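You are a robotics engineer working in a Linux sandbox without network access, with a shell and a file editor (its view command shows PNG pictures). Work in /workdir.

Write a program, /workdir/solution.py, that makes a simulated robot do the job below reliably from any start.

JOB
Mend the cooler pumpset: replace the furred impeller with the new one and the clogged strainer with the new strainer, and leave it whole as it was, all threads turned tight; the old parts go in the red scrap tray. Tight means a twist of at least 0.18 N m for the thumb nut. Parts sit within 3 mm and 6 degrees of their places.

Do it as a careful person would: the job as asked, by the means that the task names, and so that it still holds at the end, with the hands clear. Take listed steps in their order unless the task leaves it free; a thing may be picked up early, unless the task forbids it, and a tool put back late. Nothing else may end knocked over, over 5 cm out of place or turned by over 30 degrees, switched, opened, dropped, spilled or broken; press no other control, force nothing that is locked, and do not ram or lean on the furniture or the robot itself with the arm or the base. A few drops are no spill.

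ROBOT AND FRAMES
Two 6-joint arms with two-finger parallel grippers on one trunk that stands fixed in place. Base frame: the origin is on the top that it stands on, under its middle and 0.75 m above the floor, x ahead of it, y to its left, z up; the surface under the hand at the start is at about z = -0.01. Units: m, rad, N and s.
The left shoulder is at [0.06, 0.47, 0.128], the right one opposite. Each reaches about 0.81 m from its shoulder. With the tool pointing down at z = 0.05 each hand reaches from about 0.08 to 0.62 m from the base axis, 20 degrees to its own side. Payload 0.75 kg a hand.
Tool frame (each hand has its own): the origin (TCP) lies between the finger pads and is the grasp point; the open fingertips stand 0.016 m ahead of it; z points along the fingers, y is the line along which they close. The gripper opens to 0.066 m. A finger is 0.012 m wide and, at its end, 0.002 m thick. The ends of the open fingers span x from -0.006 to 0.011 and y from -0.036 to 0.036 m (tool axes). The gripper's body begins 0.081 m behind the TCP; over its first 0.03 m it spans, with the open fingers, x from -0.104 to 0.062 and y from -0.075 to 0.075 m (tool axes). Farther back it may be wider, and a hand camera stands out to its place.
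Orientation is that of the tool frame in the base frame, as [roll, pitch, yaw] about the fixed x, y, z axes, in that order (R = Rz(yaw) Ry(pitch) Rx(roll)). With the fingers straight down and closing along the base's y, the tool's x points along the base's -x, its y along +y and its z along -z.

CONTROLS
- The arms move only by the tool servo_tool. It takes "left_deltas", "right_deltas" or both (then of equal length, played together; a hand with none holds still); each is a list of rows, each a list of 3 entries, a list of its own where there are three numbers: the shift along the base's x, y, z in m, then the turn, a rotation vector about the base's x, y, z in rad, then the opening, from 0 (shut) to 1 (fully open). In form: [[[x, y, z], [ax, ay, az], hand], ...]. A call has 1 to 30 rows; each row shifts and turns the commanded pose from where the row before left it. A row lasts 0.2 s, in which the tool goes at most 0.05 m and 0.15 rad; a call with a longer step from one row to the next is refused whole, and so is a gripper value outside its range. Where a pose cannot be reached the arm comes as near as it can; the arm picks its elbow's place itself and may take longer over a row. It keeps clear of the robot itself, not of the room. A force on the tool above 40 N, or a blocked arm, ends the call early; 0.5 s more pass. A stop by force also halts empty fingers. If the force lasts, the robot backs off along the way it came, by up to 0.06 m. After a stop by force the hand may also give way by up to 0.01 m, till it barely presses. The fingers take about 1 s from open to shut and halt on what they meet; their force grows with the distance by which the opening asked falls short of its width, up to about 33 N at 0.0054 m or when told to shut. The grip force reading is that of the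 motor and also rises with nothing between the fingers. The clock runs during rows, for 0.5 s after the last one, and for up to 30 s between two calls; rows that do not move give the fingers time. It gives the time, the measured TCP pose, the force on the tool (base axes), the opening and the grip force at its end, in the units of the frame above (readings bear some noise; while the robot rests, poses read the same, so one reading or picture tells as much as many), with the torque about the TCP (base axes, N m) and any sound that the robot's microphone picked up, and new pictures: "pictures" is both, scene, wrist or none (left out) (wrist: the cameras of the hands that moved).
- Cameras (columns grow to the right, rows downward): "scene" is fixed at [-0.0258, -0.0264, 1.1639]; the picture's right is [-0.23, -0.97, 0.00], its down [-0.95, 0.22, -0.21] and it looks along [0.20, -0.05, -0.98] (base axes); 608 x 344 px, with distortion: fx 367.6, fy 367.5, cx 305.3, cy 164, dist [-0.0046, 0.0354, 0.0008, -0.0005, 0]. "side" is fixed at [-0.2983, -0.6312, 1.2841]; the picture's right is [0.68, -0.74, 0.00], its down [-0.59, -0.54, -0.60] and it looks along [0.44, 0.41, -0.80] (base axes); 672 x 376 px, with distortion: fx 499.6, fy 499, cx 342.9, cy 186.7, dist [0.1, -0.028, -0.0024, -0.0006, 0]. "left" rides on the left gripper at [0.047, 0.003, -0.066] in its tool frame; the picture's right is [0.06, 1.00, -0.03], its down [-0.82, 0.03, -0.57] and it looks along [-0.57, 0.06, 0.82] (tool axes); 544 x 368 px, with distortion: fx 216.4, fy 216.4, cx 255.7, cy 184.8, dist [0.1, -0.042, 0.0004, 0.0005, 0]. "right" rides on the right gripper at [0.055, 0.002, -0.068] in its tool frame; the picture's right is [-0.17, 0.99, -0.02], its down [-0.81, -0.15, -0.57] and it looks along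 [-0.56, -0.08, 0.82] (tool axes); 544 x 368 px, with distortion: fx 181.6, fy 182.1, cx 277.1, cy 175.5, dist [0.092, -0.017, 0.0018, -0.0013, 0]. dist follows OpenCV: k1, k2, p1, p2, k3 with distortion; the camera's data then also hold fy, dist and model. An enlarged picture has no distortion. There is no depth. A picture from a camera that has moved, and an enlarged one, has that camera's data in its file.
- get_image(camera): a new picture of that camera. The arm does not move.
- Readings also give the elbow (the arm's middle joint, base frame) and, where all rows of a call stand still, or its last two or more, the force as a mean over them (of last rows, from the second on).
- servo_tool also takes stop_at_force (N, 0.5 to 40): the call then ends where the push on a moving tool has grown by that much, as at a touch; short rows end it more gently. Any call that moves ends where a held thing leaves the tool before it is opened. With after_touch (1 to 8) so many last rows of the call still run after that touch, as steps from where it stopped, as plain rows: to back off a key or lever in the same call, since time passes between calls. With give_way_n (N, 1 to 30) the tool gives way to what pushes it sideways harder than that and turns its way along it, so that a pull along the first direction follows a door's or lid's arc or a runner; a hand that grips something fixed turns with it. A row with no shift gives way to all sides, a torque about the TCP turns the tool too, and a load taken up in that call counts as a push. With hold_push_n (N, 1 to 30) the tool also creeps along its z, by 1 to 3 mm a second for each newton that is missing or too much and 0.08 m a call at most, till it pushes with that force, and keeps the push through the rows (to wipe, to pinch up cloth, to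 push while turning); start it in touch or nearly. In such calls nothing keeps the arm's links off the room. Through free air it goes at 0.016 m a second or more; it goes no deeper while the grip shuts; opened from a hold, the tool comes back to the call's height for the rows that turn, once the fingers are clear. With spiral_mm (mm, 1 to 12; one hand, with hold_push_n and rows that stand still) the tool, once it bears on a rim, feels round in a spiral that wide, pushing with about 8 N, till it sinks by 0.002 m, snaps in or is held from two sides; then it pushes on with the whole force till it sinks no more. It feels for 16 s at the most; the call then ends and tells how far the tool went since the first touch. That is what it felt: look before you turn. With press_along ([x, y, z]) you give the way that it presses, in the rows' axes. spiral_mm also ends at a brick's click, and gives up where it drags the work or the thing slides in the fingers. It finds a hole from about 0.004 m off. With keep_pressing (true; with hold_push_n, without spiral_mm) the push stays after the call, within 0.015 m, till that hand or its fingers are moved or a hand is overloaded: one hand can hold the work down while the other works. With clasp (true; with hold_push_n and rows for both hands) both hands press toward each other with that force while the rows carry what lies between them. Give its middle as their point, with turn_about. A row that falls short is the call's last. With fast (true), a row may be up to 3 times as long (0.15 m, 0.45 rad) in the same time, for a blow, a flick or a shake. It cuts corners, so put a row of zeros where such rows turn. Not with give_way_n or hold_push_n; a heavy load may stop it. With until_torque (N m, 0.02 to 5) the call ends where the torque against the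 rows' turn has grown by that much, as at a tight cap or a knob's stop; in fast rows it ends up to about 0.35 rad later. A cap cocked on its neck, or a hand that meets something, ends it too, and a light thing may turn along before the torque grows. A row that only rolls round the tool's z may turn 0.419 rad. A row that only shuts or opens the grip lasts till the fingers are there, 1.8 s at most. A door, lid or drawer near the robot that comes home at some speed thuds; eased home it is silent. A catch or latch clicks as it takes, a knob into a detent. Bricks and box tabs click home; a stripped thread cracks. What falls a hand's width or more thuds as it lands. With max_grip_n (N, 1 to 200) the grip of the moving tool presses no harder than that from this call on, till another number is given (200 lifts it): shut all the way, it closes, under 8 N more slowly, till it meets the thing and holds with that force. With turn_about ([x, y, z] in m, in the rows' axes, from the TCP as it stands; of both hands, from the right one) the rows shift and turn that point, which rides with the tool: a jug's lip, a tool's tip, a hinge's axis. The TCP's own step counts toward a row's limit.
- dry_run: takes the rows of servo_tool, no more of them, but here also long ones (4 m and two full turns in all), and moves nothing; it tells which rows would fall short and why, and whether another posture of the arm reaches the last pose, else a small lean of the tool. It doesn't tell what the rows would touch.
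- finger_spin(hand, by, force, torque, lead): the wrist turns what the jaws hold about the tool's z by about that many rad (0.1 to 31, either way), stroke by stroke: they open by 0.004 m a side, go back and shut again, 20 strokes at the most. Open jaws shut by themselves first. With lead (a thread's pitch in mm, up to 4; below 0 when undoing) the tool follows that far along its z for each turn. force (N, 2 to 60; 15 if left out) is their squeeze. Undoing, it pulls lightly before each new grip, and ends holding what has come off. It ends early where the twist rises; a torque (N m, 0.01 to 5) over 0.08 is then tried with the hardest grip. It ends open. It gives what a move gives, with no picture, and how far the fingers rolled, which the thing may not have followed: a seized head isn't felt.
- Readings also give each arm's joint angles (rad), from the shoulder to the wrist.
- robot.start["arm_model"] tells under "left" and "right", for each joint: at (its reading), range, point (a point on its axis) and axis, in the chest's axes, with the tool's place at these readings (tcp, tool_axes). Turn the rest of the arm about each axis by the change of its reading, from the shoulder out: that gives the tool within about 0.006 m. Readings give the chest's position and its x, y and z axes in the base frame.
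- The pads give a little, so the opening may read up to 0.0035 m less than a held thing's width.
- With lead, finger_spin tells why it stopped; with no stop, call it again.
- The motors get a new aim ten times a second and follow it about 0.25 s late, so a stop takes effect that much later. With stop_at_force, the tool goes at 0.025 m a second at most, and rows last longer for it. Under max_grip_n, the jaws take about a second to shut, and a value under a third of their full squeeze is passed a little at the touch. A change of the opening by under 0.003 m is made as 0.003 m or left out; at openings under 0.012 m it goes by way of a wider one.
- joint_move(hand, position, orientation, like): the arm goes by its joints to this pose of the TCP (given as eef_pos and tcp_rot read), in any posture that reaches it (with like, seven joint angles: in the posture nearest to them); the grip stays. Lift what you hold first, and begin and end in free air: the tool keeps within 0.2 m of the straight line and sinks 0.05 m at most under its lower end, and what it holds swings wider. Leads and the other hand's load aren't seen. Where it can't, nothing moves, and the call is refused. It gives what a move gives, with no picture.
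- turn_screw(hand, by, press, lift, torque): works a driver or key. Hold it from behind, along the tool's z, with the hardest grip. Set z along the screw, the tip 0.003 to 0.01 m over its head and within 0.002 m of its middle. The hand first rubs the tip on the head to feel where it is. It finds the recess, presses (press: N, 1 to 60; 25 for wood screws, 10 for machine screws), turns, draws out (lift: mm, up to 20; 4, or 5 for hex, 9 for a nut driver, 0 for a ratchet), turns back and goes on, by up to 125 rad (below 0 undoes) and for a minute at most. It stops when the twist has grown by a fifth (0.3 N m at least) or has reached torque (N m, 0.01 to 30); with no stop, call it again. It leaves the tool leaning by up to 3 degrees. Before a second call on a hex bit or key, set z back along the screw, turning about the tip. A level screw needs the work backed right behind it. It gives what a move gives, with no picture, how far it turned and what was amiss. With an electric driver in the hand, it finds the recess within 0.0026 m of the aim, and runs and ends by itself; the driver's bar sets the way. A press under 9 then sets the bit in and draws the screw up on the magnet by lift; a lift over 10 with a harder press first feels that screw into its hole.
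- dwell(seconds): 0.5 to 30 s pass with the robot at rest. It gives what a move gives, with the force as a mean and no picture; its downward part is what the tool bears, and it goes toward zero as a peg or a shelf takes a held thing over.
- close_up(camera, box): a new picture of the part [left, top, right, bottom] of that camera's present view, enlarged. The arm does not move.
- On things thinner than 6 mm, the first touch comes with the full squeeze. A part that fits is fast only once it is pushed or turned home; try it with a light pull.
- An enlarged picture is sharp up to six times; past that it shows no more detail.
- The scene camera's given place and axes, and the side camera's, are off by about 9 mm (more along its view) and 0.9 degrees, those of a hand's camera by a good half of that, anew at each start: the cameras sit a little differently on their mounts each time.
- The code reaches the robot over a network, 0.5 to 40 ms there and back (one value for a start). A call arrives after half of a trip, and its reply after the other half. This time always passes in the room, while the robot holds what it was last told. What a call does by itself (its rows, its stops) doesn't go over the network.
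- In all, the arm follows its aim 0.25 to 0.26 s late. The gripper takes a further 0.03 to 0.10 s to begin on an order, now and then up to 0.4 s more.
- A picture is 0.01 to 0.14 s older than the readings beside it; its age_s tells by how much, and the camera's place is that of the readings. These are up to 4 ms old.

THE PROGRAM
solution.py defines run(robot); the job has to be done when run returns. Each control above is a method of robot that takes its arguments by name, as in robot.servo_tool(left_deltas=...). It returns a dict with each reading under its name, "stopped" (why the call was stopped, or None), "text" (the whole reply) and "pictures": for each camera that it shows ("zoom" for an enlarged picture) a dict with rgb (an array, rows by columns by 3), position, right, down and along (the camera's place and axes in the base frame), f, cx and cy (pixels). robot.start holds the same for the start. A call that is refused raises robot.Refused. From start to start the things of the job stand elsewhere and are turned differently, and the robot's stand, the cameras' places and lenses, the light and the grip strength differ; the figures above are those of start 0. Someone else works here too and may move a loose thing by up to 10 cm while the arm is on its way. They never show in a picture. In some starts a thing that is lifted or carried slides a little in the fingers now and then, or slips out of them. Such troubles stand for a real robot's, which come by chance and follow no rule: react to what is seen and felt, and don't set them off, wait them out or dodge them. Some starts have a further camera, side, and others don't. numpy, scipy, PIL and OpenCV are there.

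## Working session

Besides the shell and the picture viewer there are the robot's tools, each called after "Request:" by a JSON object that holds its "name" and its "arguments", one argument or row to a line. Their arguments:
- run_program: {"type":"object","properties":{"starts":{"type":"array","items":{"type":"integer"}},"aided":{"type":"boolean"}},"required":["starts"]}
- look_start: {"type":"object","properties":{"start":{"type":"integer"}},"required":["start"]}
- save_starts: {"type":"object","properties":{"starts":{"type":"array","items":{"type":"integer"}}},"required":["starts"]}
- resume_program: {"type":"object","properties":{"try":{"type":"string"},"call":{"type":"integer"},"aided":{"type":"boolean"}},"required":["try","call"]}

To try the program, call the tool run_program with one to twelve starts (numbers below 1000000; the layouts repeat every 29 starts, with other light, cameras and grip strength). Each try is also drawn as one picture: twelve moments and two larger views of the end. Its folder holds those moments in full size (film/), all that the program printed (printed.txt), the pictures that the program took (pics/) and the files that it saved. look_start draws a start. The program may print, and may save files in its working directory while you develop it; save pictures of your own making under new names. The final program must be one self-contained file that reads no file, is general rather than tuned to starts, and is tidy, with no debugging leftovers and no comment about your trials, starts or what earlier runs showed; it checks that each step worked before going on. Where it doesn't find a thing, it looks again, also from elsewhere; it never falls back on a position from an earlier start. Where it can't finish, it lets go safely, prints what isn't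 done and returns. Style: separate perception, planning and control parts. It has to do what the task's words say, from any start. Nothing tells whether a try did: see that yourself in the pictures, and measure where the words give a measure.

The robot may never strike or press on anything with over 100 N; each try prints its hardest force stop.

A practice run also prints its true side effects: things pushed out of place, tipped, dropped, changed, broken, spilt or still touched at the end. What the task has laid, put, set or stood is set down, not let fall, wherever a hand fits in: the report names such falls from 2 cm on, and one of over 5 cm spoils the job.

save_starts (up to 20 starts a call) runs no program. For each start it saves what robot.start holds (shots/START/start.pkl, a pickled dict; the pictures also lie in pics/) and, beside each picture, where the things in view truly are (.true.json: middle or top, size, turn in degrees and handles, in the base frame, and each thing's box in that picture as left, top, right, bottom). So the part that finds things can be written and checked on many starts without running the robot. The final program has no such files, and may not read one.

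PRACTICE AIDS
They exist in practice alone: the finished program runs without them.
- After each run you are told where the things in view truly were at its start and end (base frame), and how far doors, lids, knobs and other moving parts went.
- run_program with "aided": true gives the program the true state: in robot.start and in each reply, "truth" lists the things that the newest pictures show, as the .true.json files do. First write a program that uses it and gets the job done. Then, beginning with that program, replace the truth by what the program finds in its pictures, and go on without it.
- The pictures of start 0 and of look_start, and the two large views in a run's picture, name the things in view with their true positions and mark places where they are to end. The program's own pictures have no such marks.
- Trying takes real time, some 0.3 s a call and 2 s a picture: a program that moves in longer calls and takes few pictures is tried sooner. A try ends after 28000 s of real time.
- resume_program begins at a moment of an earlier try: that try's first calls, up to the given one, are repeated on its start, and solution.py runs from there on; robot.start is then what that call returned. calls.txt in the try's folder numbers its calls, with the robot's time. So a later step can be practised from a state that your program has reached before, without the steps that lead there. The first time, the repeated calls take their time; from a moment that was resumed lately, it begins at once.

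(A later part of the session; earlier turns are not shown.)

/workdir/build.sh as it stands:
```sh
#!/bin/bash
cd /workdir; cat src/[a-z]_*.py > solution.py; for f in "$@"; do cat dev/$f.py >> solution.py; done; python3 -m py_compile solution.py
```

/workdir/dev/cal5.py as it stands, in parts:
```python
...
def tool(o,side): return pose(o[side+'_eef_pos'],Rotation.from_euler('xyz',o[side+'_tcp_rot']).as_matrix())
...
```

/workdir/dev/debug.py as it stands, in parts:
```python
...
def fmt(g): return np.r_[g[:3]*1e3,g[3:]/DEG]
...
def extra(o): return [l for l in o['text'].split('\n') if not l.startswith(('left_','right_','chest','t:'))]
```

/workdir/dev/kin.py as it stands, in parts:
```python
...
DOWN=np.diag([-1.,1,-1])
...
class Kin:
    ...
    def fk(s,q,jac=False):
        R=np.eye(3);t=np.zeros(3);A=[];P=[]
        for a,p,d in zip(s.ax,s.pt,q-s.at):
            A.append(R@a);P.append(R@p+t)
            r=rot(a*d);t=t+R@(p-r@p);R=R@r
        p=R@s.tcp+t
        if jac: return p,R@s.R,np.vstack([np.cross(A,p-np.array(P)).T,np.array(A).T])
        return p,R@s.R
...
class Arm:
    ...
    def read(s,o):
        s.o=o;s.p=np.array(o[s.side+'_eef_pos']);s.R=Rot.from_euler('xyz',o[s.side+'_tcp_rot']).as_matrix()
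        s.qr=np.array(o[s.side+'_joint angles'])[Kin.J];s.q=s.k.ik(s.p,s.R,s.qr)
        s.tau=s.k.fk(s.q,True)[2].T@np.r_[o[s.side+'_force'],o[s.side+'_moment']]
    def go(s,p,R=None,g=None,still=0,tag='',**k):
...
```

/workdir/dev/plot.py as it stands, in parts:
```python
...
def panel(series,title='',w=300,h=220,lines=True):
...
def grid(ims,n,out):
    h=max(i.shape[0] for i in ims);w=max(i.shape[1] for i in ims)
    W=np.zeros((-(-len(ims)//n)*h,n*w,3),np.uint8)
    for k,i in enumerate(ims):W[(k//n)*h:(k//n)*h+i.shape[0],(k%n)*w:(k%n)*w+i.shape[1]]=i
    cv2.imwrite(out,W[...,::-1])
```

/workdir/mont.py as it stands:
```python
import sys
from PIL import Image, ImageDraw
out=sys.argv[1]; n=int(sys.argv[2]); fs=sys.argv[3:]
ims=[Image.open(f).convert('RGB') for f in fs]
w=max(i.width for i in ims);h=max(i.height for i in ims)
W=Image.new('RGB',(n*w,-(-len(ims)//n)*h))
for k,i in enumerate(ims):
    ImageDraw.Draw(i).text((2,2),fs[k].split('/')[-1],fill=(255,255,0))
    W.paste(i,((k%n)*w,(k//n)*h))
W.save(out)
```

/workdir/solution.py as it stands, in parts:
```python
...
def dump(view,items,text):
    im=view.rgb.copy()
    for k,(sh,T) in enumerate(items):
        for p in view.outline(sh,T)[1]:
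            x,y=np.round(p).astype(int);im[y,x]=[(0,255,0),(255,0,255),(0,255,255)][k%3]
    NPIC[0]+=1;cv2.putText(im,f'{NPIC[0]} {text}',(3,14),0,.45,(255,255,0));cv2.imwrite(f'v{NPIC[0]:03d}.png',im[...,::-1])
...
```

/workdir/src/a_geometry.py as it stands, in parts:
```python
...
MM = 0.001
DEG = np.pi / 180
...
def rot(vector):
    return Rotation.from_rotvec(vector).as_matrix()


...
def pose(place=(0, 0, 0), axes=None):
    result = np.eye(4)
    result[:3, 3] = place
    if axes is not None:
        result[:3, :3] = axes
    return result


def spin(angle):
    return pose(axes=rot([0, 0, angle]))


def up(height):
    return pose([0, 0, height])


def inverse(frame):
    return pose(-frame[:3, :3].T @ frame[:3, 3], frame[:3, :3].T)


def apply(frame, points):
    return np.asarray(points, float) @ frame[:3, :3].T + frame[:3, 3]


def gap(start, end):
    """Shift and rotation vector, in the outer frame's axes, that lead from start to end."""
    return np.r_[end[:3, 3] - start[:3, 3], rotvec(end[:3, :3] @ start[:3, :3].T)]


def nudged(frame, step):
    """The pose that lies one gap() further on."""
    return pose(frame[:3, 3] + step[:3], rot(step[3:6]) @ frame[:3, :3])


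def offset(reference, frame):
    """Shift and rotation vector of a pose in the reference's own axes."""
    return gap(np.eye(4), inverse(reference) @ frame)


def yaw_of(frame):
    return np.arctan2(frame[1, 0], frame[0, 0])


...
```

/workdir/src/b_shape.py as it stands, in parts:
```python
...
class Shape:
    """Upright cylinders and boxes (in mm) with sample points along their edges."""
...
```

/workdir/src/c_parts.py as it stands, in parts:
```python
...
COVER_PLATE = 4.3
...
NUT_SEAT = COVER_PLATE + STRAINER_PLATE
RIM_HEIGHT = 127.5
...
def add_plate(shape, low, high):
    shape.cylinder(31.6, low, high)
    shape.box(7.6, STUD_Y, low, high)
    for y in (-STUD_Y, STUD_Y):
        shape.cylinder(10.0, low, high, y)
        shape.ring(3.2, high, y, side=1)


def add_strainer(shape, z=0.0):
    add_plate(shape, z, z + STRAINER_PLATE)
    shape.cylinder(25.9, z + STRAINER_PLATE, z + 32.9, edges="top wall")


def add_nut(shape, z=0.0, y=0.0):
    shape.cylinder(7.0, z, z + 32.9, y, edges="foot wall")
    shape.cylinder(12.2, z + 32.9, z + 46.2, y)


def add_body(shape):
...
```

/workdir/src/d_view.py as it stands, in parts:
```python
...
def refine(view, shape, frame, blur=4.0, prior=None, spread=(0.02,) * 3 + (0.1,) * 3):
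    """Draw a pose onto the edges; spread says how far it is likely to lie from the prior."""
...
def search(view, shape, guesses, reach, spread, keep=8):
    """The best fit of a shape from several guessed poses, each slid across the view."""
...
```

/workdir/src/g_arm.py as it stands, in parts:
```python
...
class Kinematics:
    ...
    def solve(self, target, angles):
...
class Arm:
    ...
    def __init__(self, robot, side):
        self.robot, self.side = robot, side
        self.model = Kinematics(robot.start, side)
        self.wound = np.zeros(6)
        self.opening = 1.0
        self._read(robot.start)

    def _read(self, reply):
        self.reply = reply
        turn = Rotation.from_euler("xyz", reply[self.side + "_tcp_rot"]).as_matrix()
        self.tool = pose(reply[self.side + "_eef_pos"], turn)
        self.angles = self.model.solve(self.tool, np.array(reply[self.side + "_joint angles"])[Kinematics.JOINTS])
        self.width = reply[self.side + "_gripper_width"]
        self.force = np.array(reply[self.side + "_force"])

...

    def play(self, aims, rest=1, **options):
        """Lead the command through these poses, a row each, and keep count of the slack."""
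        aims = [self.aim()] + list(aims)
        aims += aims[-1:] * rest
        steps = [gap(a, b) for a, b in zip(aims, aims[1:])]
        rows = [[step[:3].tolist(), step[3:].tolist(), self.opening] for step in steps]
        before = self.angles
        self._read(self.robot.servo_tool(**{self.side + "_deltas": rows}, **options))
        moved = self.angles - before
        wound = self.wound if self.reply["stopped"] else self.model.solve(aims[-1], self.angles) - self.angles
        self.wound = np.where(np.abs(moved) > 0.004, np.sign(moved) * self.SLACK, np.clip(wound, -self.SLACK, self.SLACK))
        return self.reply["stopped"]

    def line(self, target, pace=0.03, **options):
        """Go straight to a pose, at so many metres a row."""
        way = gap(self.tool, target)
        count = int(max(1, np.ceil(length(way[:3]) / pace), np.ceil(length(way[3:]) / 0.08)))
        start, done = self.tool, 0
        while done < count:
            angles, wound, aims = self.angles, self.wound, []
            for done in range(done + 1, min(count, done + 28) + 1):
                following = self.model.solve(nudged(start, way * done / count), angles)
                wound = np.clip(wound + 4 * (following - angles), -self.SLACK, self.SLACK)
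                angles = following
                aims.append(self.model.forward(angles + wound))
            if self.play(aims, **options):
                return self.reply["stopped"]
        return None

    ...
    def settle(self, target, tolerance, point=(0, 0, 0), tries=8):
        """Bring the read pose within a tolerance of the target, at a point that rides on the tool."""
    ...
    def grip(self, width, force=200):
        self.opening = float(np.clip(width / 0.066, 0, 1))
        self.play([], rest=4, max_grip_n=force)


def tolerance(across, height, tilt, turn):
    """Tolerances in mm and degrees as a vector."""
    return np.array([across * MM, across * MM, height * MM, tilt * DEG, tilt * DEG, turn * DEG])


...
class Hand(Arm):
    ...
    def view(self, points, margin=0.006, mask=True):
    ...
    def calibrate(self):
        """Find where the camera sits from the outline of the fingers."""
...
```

Request:
{"name": "run_program", "arguments": {
  "starts": [4],
  "aided": true
}}

```text
start 4: the program ran to its end; ended at 351 s after 89 calls; force stops 0; side effects: none; picture: runs/007_start4/film.png
truly, at the start (base frame, m): new impeller middle [0.177, -0.091, 0.012], turned -132.0 degrees; pump cover middle [0.289, -0.069, 0.144], turned -86.0 degrees; new strainer middle [0.1, -0.269, 0.014], turned -107.0 degrees; thumb nut middle [0.285, -0.015, 0.17], turned 90.0 degrees; thumb nut middle [0.293, -0.123, 0.168], turned -86.0 degrees; clogged strainer middle [0.289, -0.069, 0.157], turned -86.0 degrees; red scrap tray top [0.37, 0.226, 0.0], turned -118.0 degrees; peg block middle [0.324, -0.446, 0.019], turned -117.0 degrees; cooler pumpset leaflet middle [0.583, -0.198, 0.119], turned -70.0 degrees; red scrap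 tray middle [0.37, 0.226, 0.011], turned -118.0 degrees
truly, at the end (base frame, m): new impeller middle [0.177, -0.091, 0.012], turned -132.0 degrees; pump cover middle [0.289, -0.069, 0.144], turned -86.0 degrees; new strainer middle [0.1, -0.269, 0.014], turned -107.0 degrees; thumb nut middle [0.285, -0.015, 0.17], turned 90.0 degrees; thumb nut middle [0.293, -0.123, 0.17], turned 103.0 degrees; clogged strainer middle [0.289, -0.068, 0.157], turned -86.0 degrees; red scrap tray top [0.37, 0.226, 0.0], turned -118.0 degrees; cooler pumpset leaflet middle [0.583, -0.198, 0.119], turned -70.0 degrees; red scrap tray middle [0.37, 0.226, 0.011], turned -118.0 degrees; peg block middle [0.324, -0.446, 0.019], turned -117.0 degrees
-0.08   0.02]
z48 n8 False 0.67 [ 0.1   0.43 -0.05  0.02  0.07 -0.03] nut 0.67 z -0.11 [-0.6   0.38 -0.    0.26  0.74  0.  ] tool [  0.07  -0.36 -45.03   0.23   0.08  -0.01]
z48 n8 False 0.67 [-0.05 -0.09 -0.1  -0.03 -0.06  0.02] nut 0.68 z -0.02 [-0.79  0.21  0.    0.08  0.88  0.  ] tool [ -0.09  -0.59 -43.41  -0.02   0.31   0.01]
5 0.0267 3.8
grip 0.66 [-0.19 -0.03  0.   -0.    0.08 -0.04] nut 0.63 z -0.41 [-0.27  0.42  0.    0.27  0.67  0.  ] tool [  0.1    0.16 -44.    -0.2    0.34  -0.03]
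15 0.026 13.2
grip 0.68 [-0.06  0.01 -0.01  0.01 -0.02  0.05] nut 0.63 z -0.29 [-0.43  0.31  0.    0.2   0.76  0.  ] tool [  0.08   0.07 -43.9   -0.19   0.36   0.14]
200 0.0257 28.8
grip 0.68 [-0.01 -0.03 -0.   -0.    0.03  0.02] nut 0.63 z -0.34 [-0.38  0.28  0.    0.15  0.7   0.  ] tool [  0.11   0.09 -43.94  -0.19   0.34   0.16]
145.8 ['fingers rolled: -2.967', 'strokes: 5'] None 0.0657 [ 0.99  0.2   1.44 -0.01  1.49 -3.05]
spin 0.53 [ 0.27  1.26  0.16  0.11 -0.48 -0.23] nut 0.81 z 1.29 [ 0.85  0.15 -0.    0.4   0.51 -0.  ] tool [ -0.86  -0.42 -46.36  -0.5   -0.15 133.21]
212.8 ['fingers rolled: -2.827', 'strokes: 4'] None 0.0657 [ 0.99  0.2   1.44 -0.03  1.5  -3.06]
spin 0.56 [ 0.48  0.17 -0.29 -0.2   0.45  0.11] nut 0.80 z 1.68 [ 0.18 -0.27  0.    0.62  0.08 -0.  ] tool [  1.17  -2.01 -47.46  -1.35  -1.39 132.62]
285.1 ['fingers rolled: -2.827', 'strokes: 4'] None 0.0657 [ 1.    0.2   1.43 -0.04  1.51 -3.05]
spin 0.64 [ 0.14  0.07  0.13 -0.01  0.02  0.05] nut 0.80 z 1.99 [ 0.02 -0.21  0.    0.6   0.14 -0.  ] tool [  0.12  -0.29 -48.53  -2.12  -2.33 132.27]
346.7 ['stopped: the force on the tool changed by as much as was asked; the commanded pose is now the measured one', 'fingers rolled: -1.065', 'strokes: 2'] the force on the tool changed by as much as was asked; the commanded pose is now the measured one 0.0658 [ 1.    0.2   1.35 -0.05  1.6  -3.06]
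spin 0.62 [ 0.08 -0.15 -0.08  0.01 -0.05  0.1 ] nut 0.79 z 2.69 [ 0.18 -0.24  0.    0.53 -0.14  0.  ] tool [  2.68  -1.29 -71.31  -1.33  -2.79 132.12]
349.7 ['fingers rolled: 0.0', 'strokes: 0', 'stopped: the jaws are shut, and hold nothing'] the jaws are shut, and hold nothing 0.0 [ 1.01  0.2   1.35 -0.05  1.59 -3.06]
spin 0.65 [-0.47  0.22 -0.03 -0.03  0.08  0.  ] nut 0.71 z 2.54 [ 0.08 -0.28  0.    0.62 -0.13 -0.  ] tool [  1.41  -1.32 -71.46  -1.72  -2.91 132.12]
lift 0.64 [-0.1   0.25 -0.02  0.11 -0.05 -0.41] nut 0.75 z 3.21 [ 0.58 -0.32 -0.    0.46 -0.05 -0.  ] tool [  1.88  -1.34 -90.33  -1.49  -3.07 131.82]
```

```bash
cd /workdir; head -9 runs/007*/printed.txt; tail -16 runs/007*/calls.txt | tr '\n' ';'; python3 mont.py pics/m.png 3 runs/007*/v00[28].png runs/007*/v01[1245].png
```

```text
cal 0.8938999374265234 [-1.26  1.85  4.52 -0.19  0.03  0.12]
first 0.68 [-0.04 -0.12  0.16  0.06 -0.03  0.04] nut 0.65 z -0.34 [-0.22  0.61  0.    0.42  0.46 -0.  ] tool [ -1.36  14.35 -95.14   0.51  -0.05   0.77]
z85 n9 False 0.66 [-0.2  -0.05 -0.19 -0.09 -0.13  0.04] nut 0.65 z -0.37 [-0.51  0.17  0.    0.03  0.84 -0.  ] tool [  0.5   -0.86 -84.1   -0.1   -0.39  -0.22]
z75 n9 False 0.66 [-0.24 -0.07 -0.04  0.01  0.1   0.05] nut 0.66 z -0.34 [-0.27  0.25  0.    0.05  0.63 -0.  ] tool [  0.08   0.07 -73.12  -0.14  -0.15   0.4 ]
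z75 n0 True 0.67 [ 0.07 -0.05 -0.04  0.01 -0.01  0.01] nut 0.66 z -0.30 [-0.32  0.26  0.    0.02  0.59 -0.  ] tool [  0.16   0.13 -73.14  -0.13  -0.14   0.41]
z65 n4 True 0.68 [ 0.23 -0.02  0.24  0.01  0.02 -0.09] nut 0.69 z -0.36 [-0.51  0.22  0.   -0.01  0.81 -0.  ] tool [  0.32   0.03 -62.48   0.34   0.24   0.09]
z55 n9 False 0.67 [-0.13  0.04 -0.05  0.01 -0.05  0.04] nut 0.67 z -0.19 [-0.5   0.33  0.    0.19  0.72 -0.  ] tool [  0.52  -0.82 -51.66   0.18   0.63   0.01]
z48 n8 False 0.67 [ 0.21 -0.17  0.06  0.03 -0.03  0.  ] nut 0.66 z -0.04 [-0.58  0.38  0.    0.34  0.63  0.  ] tool [  0.62   0.22 -43.08   0.21  -0.08   0.02]
z48 n8 False 0.67 [ 0.1   0.43 -0.05  0.02  0.07 -0.03] nut 0.67 z -0.11 [-0.6   0.38 -0.    0.26  0.74  0.  ] tool [  0.07  -0.36 -45.03   0.23   0.08  -0.01]
74 66.2 s close_up;75 67.7 s servo_tool;76 67.7 s close_up;77 69.7 s servo_tool;78 145.8 s finger_spin;79 145.8 s close_up;80 212.8 s finger_spin;81 212.8 s close_up;82 285.1 s finger_spin;83 285.2 s close_up;84 346.7 s finger_spin;85 346.7 s close_up;86 349.7 s finger_spin;87 349.8 s close_up;88 351.4 s servo_tool;89 351.4 s close_up;
```

View /workdir/pics/m.png

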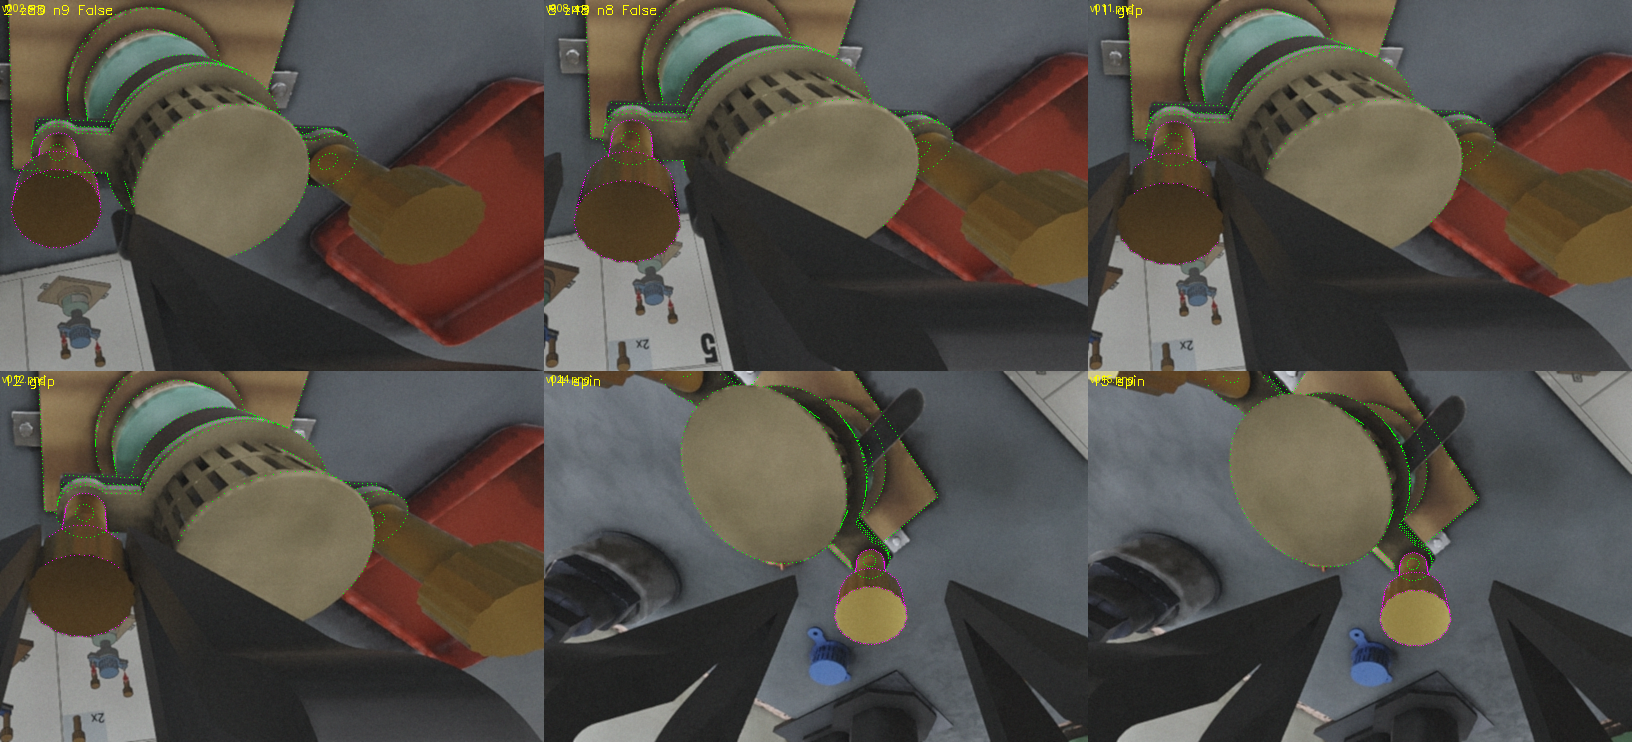

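```bash
cd /workdir; cat dev/kin.py > solution.py; cat >> solution.py <<'E'
def run(robot):
    a=Arm(robot,'right')
    a.go([.3,-.1,.25],DOWN)
    q0=a.cq.copy()
    for j in (0,1,2,4,5):
        st=.002 if j==1 else .001
        q=q0.copy()
        for d in [1]*25+[-1]*50+[1]*50+[-1]*25:
            q[j]+=d*st;a.go(*a.k.fk(q),tag=f'j{j}')
    pickle.dump(a.log,open('log.pkl','wb'))
E
```

```text
(no output)
```

Request:
{"name": "run_program", "arguments": {
  "starts": [4],
  "aided": true
}}

```text
start 4: the program ran to its end; ended at 546 s after 751 calls; force stops 0; side effects: none; picture: runs/008_start4/film.png
truly, at the start (base frame, m): new impeller middle [0.177, -0.091, 0.012], turned -132.0 degrees; pump cover middle [0.289, -0.069, 0.144], turned -86.0 degrees; new strainer middle [0.1, -0.269, 0.014], turned -107.0 degrees; thumb nut middle [0.285, -0.015, 0.17], turned 90.0 degrees; thumb nut middle [0.293, -0.123, 0.168], turned -86.0 degrees; clogged strainer middle [0.289, -0.069, 0.157], turned -86.0 degrees; red scrap tray top [0.37, 0.226, 0.0], turned -118.0 degrees; peg block middle [0.324, -0.446, 0.019], turned -117.0 degrees; cooler pumpset leaflet middle [0.583, -0.198, 0.119], turned -70.0 degrees; red scrap tray middle [0.37, 0.226, 0.011], turned -118.0 degrees
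truly, at the end (base frame, m): new impeller middle [0.177, -0.091, 0.012], turned -132.0 degrees; pump cover middle [0.289, -0.069, 0.144], turned -86.0 degrees; new strainer middle [0.1, -0.269, 0.014], turned -107.0 degrees; thumb nut middle [0.285, -0.015, 0.17], turned 90.0 degrees; thumb nut middle [0.293, -0.123, 0.168], turned -86.0 degrees; clogged strainer middle [0.289, -0.069, 0.157], turned -86.0 degrees; red scrap tray top [0.37, 0.226, 0.0], turned -118.0 degrees; cooler pumpset leaflet middle [0.583, -0.198, 0.119], turned -70.0 degrees; red scrap tray middle [0.37, 0.226, 0.011], turned -118.0 degrees; peg block middle [0.324, -0.446, 0.019], turned -117.0 degrees
```

```bash
cd /workdir/dev; python3 - <<'E'
import pickle,numpy as np
from plot import *
ims=[]
L=pickle.load(open(f'../runs/008_start4/log.pkl','rb'))
A=lambda k:np.array([l[k] for l in L])
tag=A('tag');cq=A('cq');q=A('q');qr=A('qr');tau=A('tau')
for j in (0,1,2,4,5):
    m=tag==f'j{j}';n=np.arange(m.sum())
    ims.append(panel([(n,(q[m,j]-cq[0,j])*1e3),(n,(cq[m,j]-cq[0,j])*1e3),(n,(qr[m,j]-cq[0,j])*1e3)],f'j{j} q(red) cmd(blue) qr(green)',800,260))
    ims.append(panel([((cq[m,j]-cq[0,j])*1e3,(cq[m,j]-q[m,j])*1e3)],f'j{j} err vs cmd',800,260))
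grid(ims,2,'../pics/m.png')
E
```

```text
(no output)
```

View /workdir/pics/m.png

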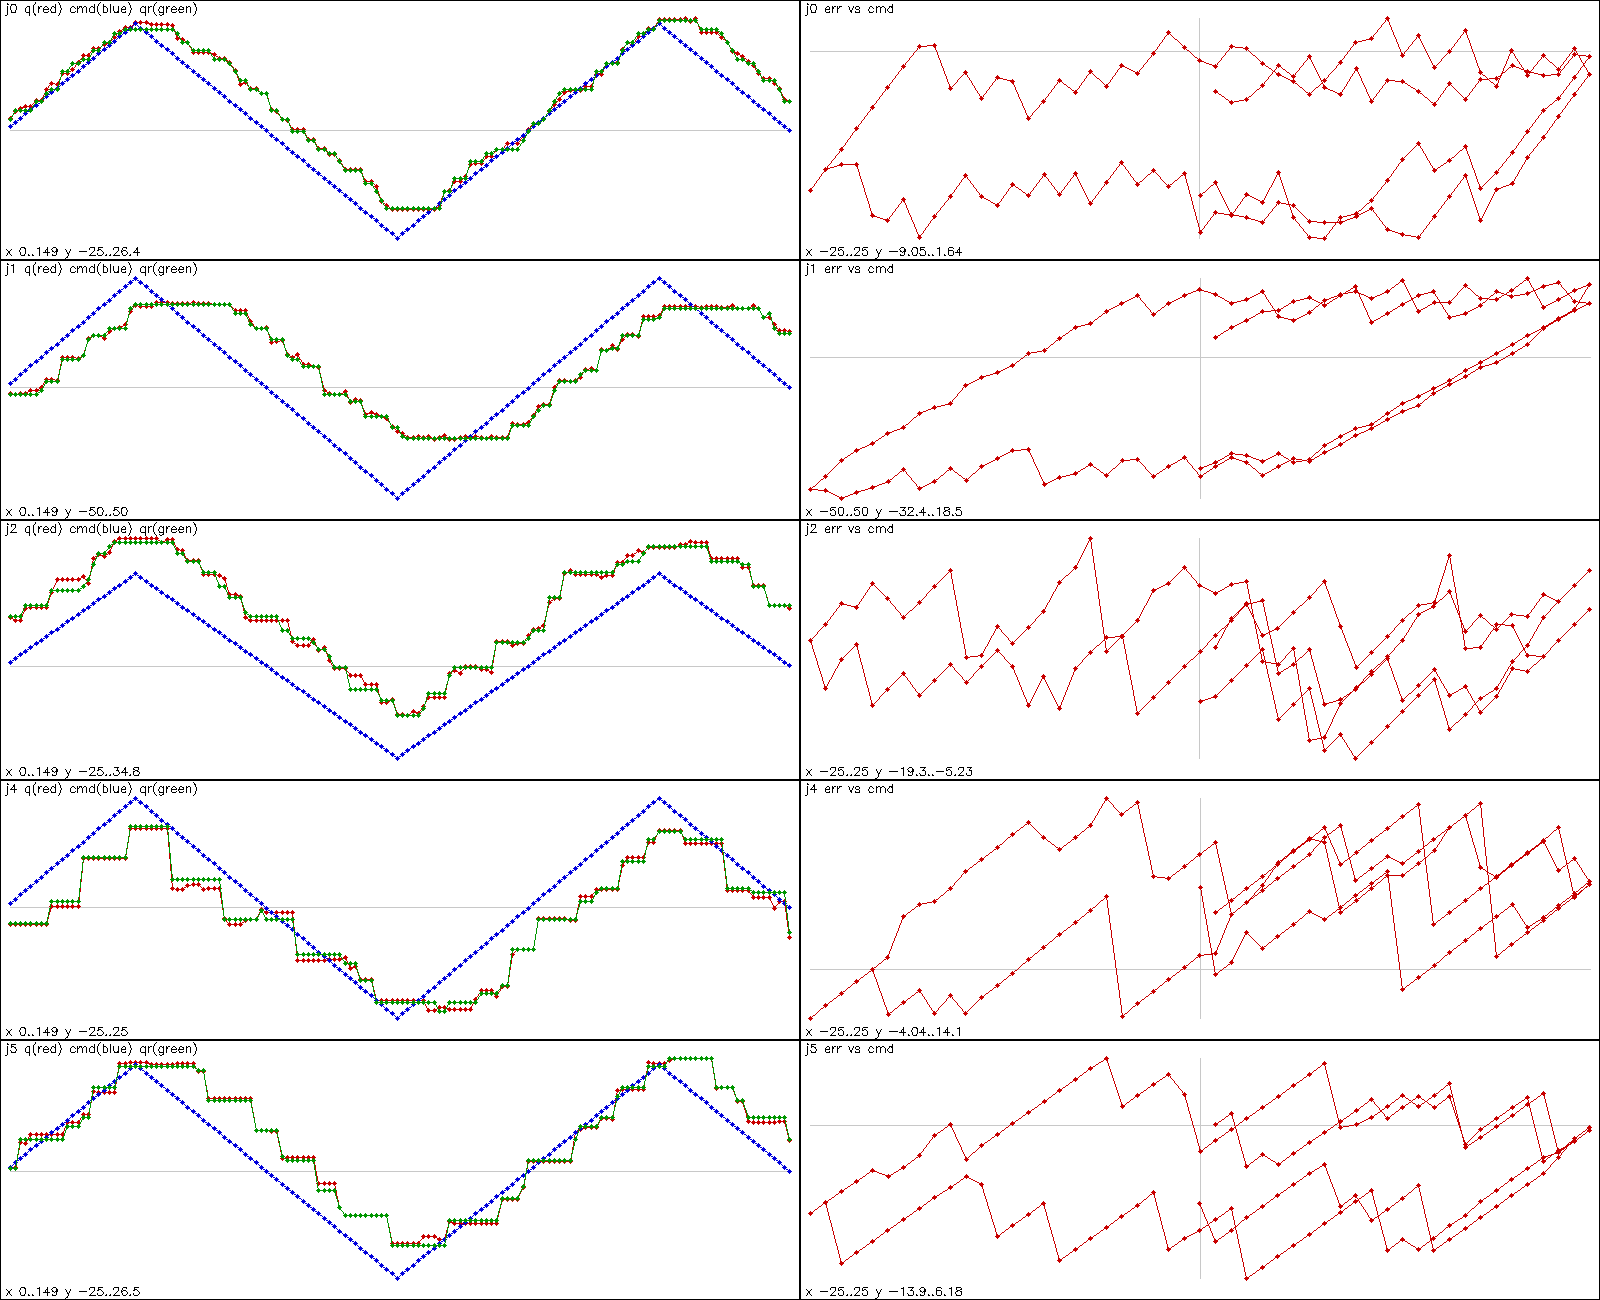

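```bash
cd /workdir; python3 - <<'E'
s=open('src/g_arm.py').read()
s=s.replace('''        self._read(robot.start)

''','''        self._read(robot.start)
        self.command = self.tool

''')
a=s.index('    def play(');b=s.index('    def line(')
s=s[:a]+'''    def send(self, steps, rest=1, **options):
        """Shift and turn the command row by row, and keep count of it and of the slack."""
        steps = list(steps) + [np.zeros(6)] * rest
        rows = [[step[:3].tolist(), step[3:].tolist(), self.opening] for step in steps]
        before, aim = self.angles, self.aim()
        self._read(self.robot.servo_tool(**{self.side + "_deltas": rows}, **options))
        for step in steps:
            aim, self.command = nudged(aim, step), nudged(self.command, step)
        moved = self.angles - before
        wound = np.clip(self.model.solve(aim, self.angles) - self.angles, -self.SLACK, self.SLACK)
        self.wound = np.where(np.abs(moved) > 0.004, np.sign(moved) * self.SLACK, wound)
        if self.reply["stopped"]:
            self.command, self.wound = self.tool, np.zeros(6)
        return self.reply["stopped"]

    def play(self, aims, **options):
        aims = [self.aim()] + list(aims)
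        return self.send([gap(a, b) for a, b in zip(aims, aims[1:])], **options)

    def roll(self, angle, advance=0.0, pace=0.4, **options):
        """Turn the wrist alone, while the tool goes so far along its axis."""
        count = int(np.ceil(abs(angle) / pace))
        axis = self.command[:3, 2]
        return self.send([np.r_[axis * advance, axis * angle] / max(count, 1)] * count, **options)

'''+s[b:]
open('src/g_arm.py','w').write(s)
E
cat > dev/exp2.py <<'E'
def run(robot):
  log=[]
  try: run2(robot,log)
  finally: pickle.dump(log,open('log.pkl','wb'))
def run2(robot,log):
    T={t['name']:t for t in robot.start['truth'] if 'centre' in t};t=T['pump cover'];sc=t['size'][0]/.1204;u=sc*MM
    P=pose([*t['centre'][:2],t['foot_top_z'][0]])@spin((t['yaw']+90)*DEG);c=P[:3,3].copy()
    h=Hand(robot,'right');o=Hand(robot,'left');o.line(pose([.3,.47,.27])@DOWN)
    h.line(pose([.25,-.3,.25])@DOWN);h.grip(.04);f=h.calibrate();print('cal',f.support)
    sh=Shape(sc);add_body(sh);add_plate(sh,0,COVER_PLATE);add_strainer(sh,COVER_PLATE)
    nut=Shape(sc);nut.step=1;add_nut(nut);Z={-1:0,1:0};last={}
    cu=robot.close_up
    class R:
        servo_tool=robot.servo_tool
        def close_up(s,**k): r=cu(**k);last['p']=r['pictures']['zoom'];last['t']=r['truth'];return r
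    h.robot=R();h.robot.servo_tool=robot.servo_tool
    N=lambda k:P@pose([0,k*50*u,NUT_SEAT*u+Z[k]])
    def look(tag,k=None,first=False):
        nonlocal P
        v=h.view(apply(P,np.array([[x,y,z] for x in(-30,30) for y in(-60,60) for z in(0,30)])*u),.01 if first else 0)
        if first:
            s2=Shape(sc);add_body(s2);add_strainer(s2,COVER_PLATE);add_nut(s2,NUT_SEAT,50);add_nut(s2,NUT_SEAT,-50)
            P=search(v,s2,[up(d)@P@spin(a) for d in np.arange(-.015,.016,.005) for a in(-.05,0,.05)],.03,[.02]*3+[.06]*3).frame
        v.obstacles=[(nut,N(j)) for j in Z]
        f=refine(v,sh,P,5,spread=[.005]*3+[.02]*3);d=fmt(offset(P,f.frame));P=f.frame;it=[(sh,P)]
        if k:
            v.obstacles=[(sh,P)];g=refine(v,nut,N(k),8,spread=[.001,.001,.005,.03,.03,.001]);Z[k]+=offset(N(k),g.frame)[2];it.append((nut,g.frame))
            print(tag,'%.2f'%f.support,'nut %.2f z %.2f'%(g.support,Z[k]/u),fmt(offset(N(k),g.frame))[[0,1,3,4]],'tool',apply(inverse(N(k)),h.tool[:3,3])*1e3,(P[:3,:3].T@h.tool[:3,2])[:2]/DEG,h.width)
        else: print(tag,'%.2f'%f.support,d,h.width)
        v.obstacles=[];dump(v,it,tag);log.append(dict(tag=tag,pic=last['p'],cam=v.camera,free=v.free,P=P,tool=h.tool,sc=sc,Z=dict(Z),k=k,truth=last['t']))
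    def at(x,y,z,keep=False):
        G=P@pose(np.array([x,y,z])*u)@DOWN
        return G@spin(yaw_of(inverse(G)@h.tool)) if keep else G
    def down(x,y,below):
        h.line(pose([*h.tool[:2,3],.26],h.tool[:3,:3]));R0=(P@DOWN)[:3,:3];h.line(pose([x,y,.26],R0));z=P[2,3]-RIM_HEIGHT*u+below
        h.line(pose([x,y,z+.02],R0));print('down',z)
        for i in range(10):
            h.send([np.array([0,0,-.0013,0,0,0])]*2);print('  ',np.r_[(h.tool[2,3]-z)*1e3,(h.command[2,3]-z)*1e3,h.force],h.reply['stopped'])
        h.grip(h.width+.012);h.line(up(.05)@h.tool,.01)
        v=h.view([[x+a,y+b,z-below] for a in(-.04,.04) for b in(-.06,.06)]);dump(v,[],'parked');log.append(dict(tag='parked',pic=last['p'],cam=v.camera,free=v.free,P=pose([x,y,z-below],P[:3,:3]),sc=sc))
        h.line(pose([x,y,.26],R0))
    def tour(tag):
        for yaw in(-1.2,1.2):h.line(at(0,0,75)@spin(yaw));look(tag)
        h.line(P@spin(.8)@pose([-.07,0,.06],rot([0,-.6,0]))@DOWN);look(tag);h.line(at(0,0,70));look(tag)
    for k in(-1,1):
        h.grip(24.4*u+.009)
        h.settle(at(0,k*50,95),tolerance(3,3,2,2));look('first',k,k==-1)
        h.roll(2.7-h.angles[5]);h.settle(at(0,k*50,75,1),tolerance(1,2,.7,9));look('hover',k)
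        for i in range(16):
            z0=Z[k]
            h.settle(at(0,k*50,48+Z[k]/u,1),tolerance(.6,1.5,.7,9),tries=5)
            h.grip(0,200 if i==0 else 15);s=h.roll(-5.4)
            if s:print(extra(h.reply))
            look(f'stroke{i}',k)
            if Z[k]-z0<.0002 and i>1:break
            h.grip(24.4*u+.009);h.roll(2.7-h.angles[5])
        Z[k]+=.02;print(h.line(up(.02)@h.tool,.004));look('lift',k);h.line(up(.015)@h.tool);del Z[k];h.roll(1-h.angles[5])
        down(.4,-.25+k*.04,40*u)
    def lift(tag,z,w,x,y,below):
        h.grip(w);h.settle(at(3,0,z+25),tolerance(1,2,.7,1));look(tag+'_hover');h.settle(at(3,0,z),tolerance(.7,1,.7,1));look(tag+'_at');h.grip(0,200);look(tag+'_held')
        for i in range(8):
            h.send([np.array([0,0,.002,0,0,0])]*2);print('  ',np.r_[(h.tool[2,3]-P[2,3])*1e3,(h.command[2,3]-P[2,3])*1e3,h.force],h.reply['stopped'])
        look(tag+'_up');down(x,y,below*u)
    tour('strainer');lift('strainer',32,.066,.24,-.23,27.7)
    sh=Shape(sc);add_body(sh);add_plate(sh,0,COVER_PLATE)
    tour('cover');lift('cover',COVER_PLATE+18.5/sc,.05,.32,-.28,COVER_PLATE+18.5/sc)
    sh=Shape(sc);add_body(sh)
    tour('impeller');print(last['t']);lift('impeller',-2+16/sc,.028,.14,.0,16+16/sc)
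    tour('empty')
E
./build.sh debug exp2
```

```text
(no output)
```

Request:
{"name": "run_program", "arguments": {
  "starts": [4],
  "aided": true
}}

```text
start 4: the program ran to its end; ended at 537 s after 369 calls; force stops 23, the hardest at 61 N; side effects: none; picture: runs/009_start4/film.png
truly, at the start (base frame, m): new impeller middle [0.177, -0.091, 0.012], turned -132.0 degrees; pump cover middle [0.289, -0.069, 0.144], turned -86.0 degrees; new strainer middle [0.1, -0.269, 0.014], turned -107.0 degrees; thumb nut middle [0.285, -0.015, 0.17], turned 90.0 degrees; thumb nut middle [0.293, -0.123, 0.168], turned -86.0 degrees; clogged strainer middle [0.289, -0.069, 0.157], turned -86.0 degrees; red scrap tray top [0.37, 0.226, 0.0], turned -118.0 degrees; peg block middle [0.324, -0.446, 0.019], turned -117.0 degrees; cooler pumpset leaflet middle [0.583, -0.198, 0.119], turned -70.0 degrees; red scrap tray middle [0.37, 0.226, 0.011], turned -118.0 degrees
truly, at the end (base frame, m): new impeller middle [0.177, -0.091, 0.012], turned -132.0 degrees; pump cover middle [0.289, -0.069, 0.144], turned -85.0 degrees; new strainer middle [0.1, -0.269, 0.014], turned -107.0 degrees; thumb nut middle [0.418, -0.208, 0.007], turned -79.0 degrees; thumb nut middle [0.293, -0.123, 0.174], turned 2.0 degrees; clogged strainer middle [0.289, -0.068, 0.157], turned -86.0 degrees; red scrap tray top [0.37, 0.226, 0.0], turned -118.0 degrees; cooler pumpset leaflet middle [0.583, -0.198, 0.119], turned -70.0 degrees; red scrap tray middle [0.37, 0.226, 0.011], turned -118.0 degrees; peg block middle [0.324, -0.446, 0.019], turned -117.0 degrees
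name': 'pump cover', 'centre': [0.289, -0.069, 0.144], 'size': [0.131, 0.066, 0.019], 'yaw': -85.0, 'tilt': 0, 'foot_top_z': [0.135, 0.154]}, {'name': 'new strainer', 'centre': [0.1, -0.269, 0.014], 'size': [0.131, 0.066, 0.037], 'yaw': -107.0, 'tilt': 0, 'foot_top_z': [-0.004, 0.032]}, {'name': 'thumb nut', 'centre': [0.418, -0.208, 0.007], 'size': [0.027, 0.027, 0.05], 'yaw': -79.0, 'tilt': 79, 'foot_top_z': [-0.011, 0.025]}, {'name': 'thumb nut', 'centre': [0.293, -0.123, 0.174], 'size': [0.027, 0.027, 0.05], 'yaw': 2.0, 'tilt': 0, 'foot_top_z': [0.149, 0.199]}, {'name': 'clogged strainer', 'centre': [0.289, -0.07, 0.157], 'size': [0.131, 0.066, 0.037], 'yaw': -86.0, 'tilt': 0, 'foot_top_z': [0.139, 0.176]}, {'name': 'red scrap tray', 'top': [0.37, 0.226, 0.0], 'size': [0.183, 0.158], 'yaw': -118.0}, {'name': 'cooler pumpset leaflet', 'centre': [0.583, -0.198, 0.119], 'size': [0.392, 0.18, 0.247], 'yaw': -70.0, 'tilt': 0, 'foot_top_z': [-0.004, 0.243]}, {'name': 'red scrap tray', 'centre': [0.37, 0.226, 0.011], 'size': [0.193, 0.169, 0.032], 'yaw': -118.0, 'tilt': 0, 'foot_top_z': [-0.004, 0.027]}, {'name': 'peg block', 'centre': [0.324, -0.446, 0.019], 'size': [0.115, 0.046, 0.027], 'yaw': -117.0, 'tilt': 90, 'foot_top_z': [-0.004, 0.042]}]
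impeller_hover 0.48 [-0.91  0.8   1.24 -0.49 -0.37 -0.22] 0.0278
impeller_at 0.47 [ 0.11 -0.48  0.92  0.04  0.01 -0.42] 0.0278
impeller_held 0.48 [-0.14  0.03  0.13  0.03 -0.02  0.14] 0.0233
   [52.77 56.97 -3.   -7.4  -5.5 ] None
   [57.07 60.97 -5.3  -8.4  -6.8 ] None
   [61.57 64.97 -4.4  -8.7  -6.6 ] None
   [66.57 68.97 -5.5  -9.3  -7.8 ] None
   [70.47 72.97 -4.2  -7.3  -5.3 ] None
   [ 75.47  76.97  -6.6  -10.5   -7.1 ] None
   [ 80.27  80.97  -6.4  -11.1   -7.3 ] None
   [ 85.37  84.97  -8.   -13.3   -7.7 ] None
impeller_up 0.43 [ 0.19  0.32 -2.15 -0.25  0.02  0.47] 0.0
down 0.03165788346697217
   [19.14 11.49  1.    2.2   4.7 ] None
   [16.54  8.89  0.6   3.1   5.4 ] None
   [13.74  6.29  0.9   2.6   5.6 ] None
   [10.74  3.69  0.2   2.9   5.1 ] None
   [ 8.24  1.09 -0.8   3.2   4.3 ] None
   [ 5.94 -1.51  0.2   3.3   4.8 ] None
   [ 2.64 -4.11  0.6   2.5   4.5 ] None
   [ 0.04 -6.71  0.2   1.6   5.2 ] None
   [-2.26 -9.31  0.3   2.4   5.1 ] None
   [ -5.26 -11.91   1.4    3.8    4.7 ] None
empty 0.47 [ 1.11 -0.4  -2.73  0.49  0.13  2.39] 0.012
empty 0.57 [-1.02  1.33 -0.32 -0.33  0.27 -0.26] 0.012
empty 0.44 [ 0.2  -1.81 -0.12 -0.15 -0.69 -0.37] 0.012
empty 0.55 [-0.29  1.29  0.01  0.17  0.53 -0.22] 0.012
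```

```bash
cd /workdir; head -58 runs/009*/printed.txt | cut -c1-150
```

```text
cal 0.8980762209245484
first 0.68 nut 0.62 z -0.52 [-0.05  0.66  0.59  0.51] tool [ 0.9   0.05 96.29] [-0.54 -0.34] 0.036
hover 0.67 nut 0.81 z -0.01 [ 0.32 -0.4  -0.31 -0.29] tool [-0.46 -0.92 74.28] [ 0.28 -0.01] 0.036
stroke0 0.58 nut 0.72 z 1.39 [ 0.52  0.29  0.32 -0.21] tool [ 0.35  0.03 39.98] [-0.92  0.75] 0.0244
stroke1 0.62 nut 0.75 z 2.58 [-0.41 -0.05  0.31 -0.65] tool [-1.11 -0.58 44.97] [1.12 0.16] 0.026
stroke2 0.53 nut 0.74 z 3.03 [-0.42 -0.17  0.56 -0.43] tool [ 0.22  0.13 43.36] [-1.12 -1.2 ] 0.026
stroke3 0.57 nut 0.71 z 3.75 [-0.44 -0.19  0.53 -0.52] tool [-0.46 -0.21 44.68] [ 0.25 -1.04] 0.026
stroke4 0.55 nut 0.73 z 4.68 [-0.28 -0.29  0.57 -0.51] tool [ 0.01 -0.48 43.03] [-0.61 -0.13] 0.026
stroke5 0.55 nut 0.74 z 5.07 [-0.57 -0.33  0.44 -0.73] tool [ 0.58  0.16 44.08] [ 0.3 -0.2] 0.026
stroke6 0.56 nut 0.69 z 5.91 [-0.63 -0.29  0.46 -0.75] tool [-0.17 -0.19 43.24] [-0.08 -0.41] 0.0261
stroke7 0.56 nut 0.67 z 9.00 [0.14 0.28 3.25 0.62] tool [ 2.86 -0.87 45.8 ] [0.68 0.56] 0.026
stroke8 0.58 nut 0.65 z 10.25 [-1.19 -1.88 -0.03  1.84] tool [-0.88 -2.39 48.41] [-0.17 -0.04] 0.0263
["right joints allow a turn about the tool's z of: [2.793, -3.142]", 'stops so far: 3, the hardest at 61 N', 'stopped in row 9 (right hand): the force
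stroke9 0.64 nut 0.63 z 5.27 [ 0.04  0.55 -0.37  0.28] tool [-19.39  -9.14  49.77] [-4.91 -2.11] 0.0049
None
lift 0.62 nut 0.00 z 23.65 [0. 0. 0. 0.] tool [-21.55  -7.14  48.28] [-4.9 -1.8] 0.0
down 0.03815472113673023
   [8.05 1.8  2.3  1.   6.2 ] None
   [ 5.85 -0.8   3.    0.4   5.7 ] None
   [ 3.45 -3.4   2.5   0.3   4.8 ] None
   [ 0.25 -6.    2.5  -0.3   5.  ] None
   [-1.95 -8.6   2.8   0.4   5.4 ] None
   [ -4.75 -11.2    1.9    0.4    5.9 ] None
   [ -7.15 -13.8    1.     0.     6.  ] None
   [ -9.45 -16.4    0.4    0.9    5.  ] None
   [-12.35 -19.     2.     1.4    5.9 ] None
   [-14.95 -21.6    1.6    0.9    4.6 ] None
first 0.51 nut 0.58 z 1.34 [-1.06 -0.85  0.24 -0.14] tool [-3.01  0.5  94.54] [-0.47 -0.26] 0.036
hover 0.63 nut 0.59 z 2.10 [-0.67 -0.11  0.31 -0.57] tool [-1.05  0.15 70.93] [ 0.05 -0.05] 0.036
stroke0 0.43 nut 0.67 z 2.36 [-0.86 -0.88  0.08 -0.85] tool [-0.94 -0.89 45.44] [-1.2   1.03] 0.0257
stroke1 0.46 nut 0.66 z 3.41 [-0.85 -0.77  0.18 -0.76] tool [-0.55 -0.52 44.39] [-1.16  0.39] 0.026
stroke2 0.44 nut 0.66 z 4.15 [-0.88 -0.81  0.17 -0.71] tool [-0.97 -0.93 44.84] [-1.47  0.43] 0.0261
stroke3 0.46 nut 0.72 z 5.01 [-0.78 -0.71  0.2  -0.72] tool [-0.64 -0.66 48.96] [-1.16  0.6 ] 0.0263
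stroke4 0.44 nut 0.68 z 5.57 [-0.93 -0.67  0.25 -0.7 ] tool [-1.05 -0.85 45.16] [-1.3   0.53] 0.026
stroke5 0.44 nut 0.13 z 0.78 [ 0.11  2.66 -2.25  0.07] tool [-0.56 -2.84 64.06] [-0.11  2.22] 0.026
None
lift 0.45 nut 0.24 z 20.36 [-1.14  0.61  0.88 -2.2 ] tool [ 2.2   2.62 47.73] [-1.03  0.7 ] 0.026
down 0.03914603750397479
   [17.45 12.03  2.9   0.9   5.  ] None
   [15.45  9.43  2.    2.7   4.9 ] None
   [12.25  6.83  0.4   1.6   3.6 ] None
   [9.95 4.23 0.1  1.1  3.9 ] None
   [7.55 1.63 2.2  2.   4.3 ] None
   [ 4.75 -0.97  2.3   2.    5.  ] None
   [ 2.05 -3.57  2.7   1.2   4.7 ] None
   [ 2.25 -6.17  2.6   1.4   8.8 ] None
   [ 1.65 -8.77  7.8   5.1  14.1 ] None
   [  1.45 -11.37   7.9    5.1   15.9 ] None
strainer 0.51 [-0.9  -0.77 -0.66 -0.37 -0.08  0.21] 0.038
strainer 0.64 [-0.49  0.54  0.15  0.28  0.42  0.08] 0.038
strainer 0.47 [-1.08 -1.84  0.1  -0.44 -1.12 -0.45] 0.038
strainer 0.53 [0.94 1.81 0.19 0.17 1.01 0.37] 0.038
strainer_hover 0.52 [ 0.5  -0.52 -0.59  0.07 -0.02  0.1 ] 0.0651
strainer_at 0.56 [-1.17  0.83  0.6  -0.3  -0.53  0.17] 0.0645
strainer_held 0.56 [ 0.26  0.16  0.02 -0.11  0.17  0.01] 0.0556
   [ 49.21  52.01  -6.6  -12.6   -8.3 ] None
   [ 52.41  56.01 -11.2  -20.5  -13.1 ] None
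   [ 52.51  60.01  -9.7  -22.   -17.9 ] None
```

```bash
cd /workdir; grep -m1 'stopped in row' runs/009*/printed.txt | cut -c1-500; python3 mont.py pics/m.png 3 runs/009*/v009.png runs/009*/v010.png runs/009*/v02[1236].png
```

```text
["right joints allow a turn about the tool's z of: [2.793, -3.142]", 'stops so far: 3, the hardest at 61 N', 'stopped in row 9 (right hand): the force on the tool passed its limit at 61 N (the readings are from after the stop); the commanded pose is now the measured one']
```

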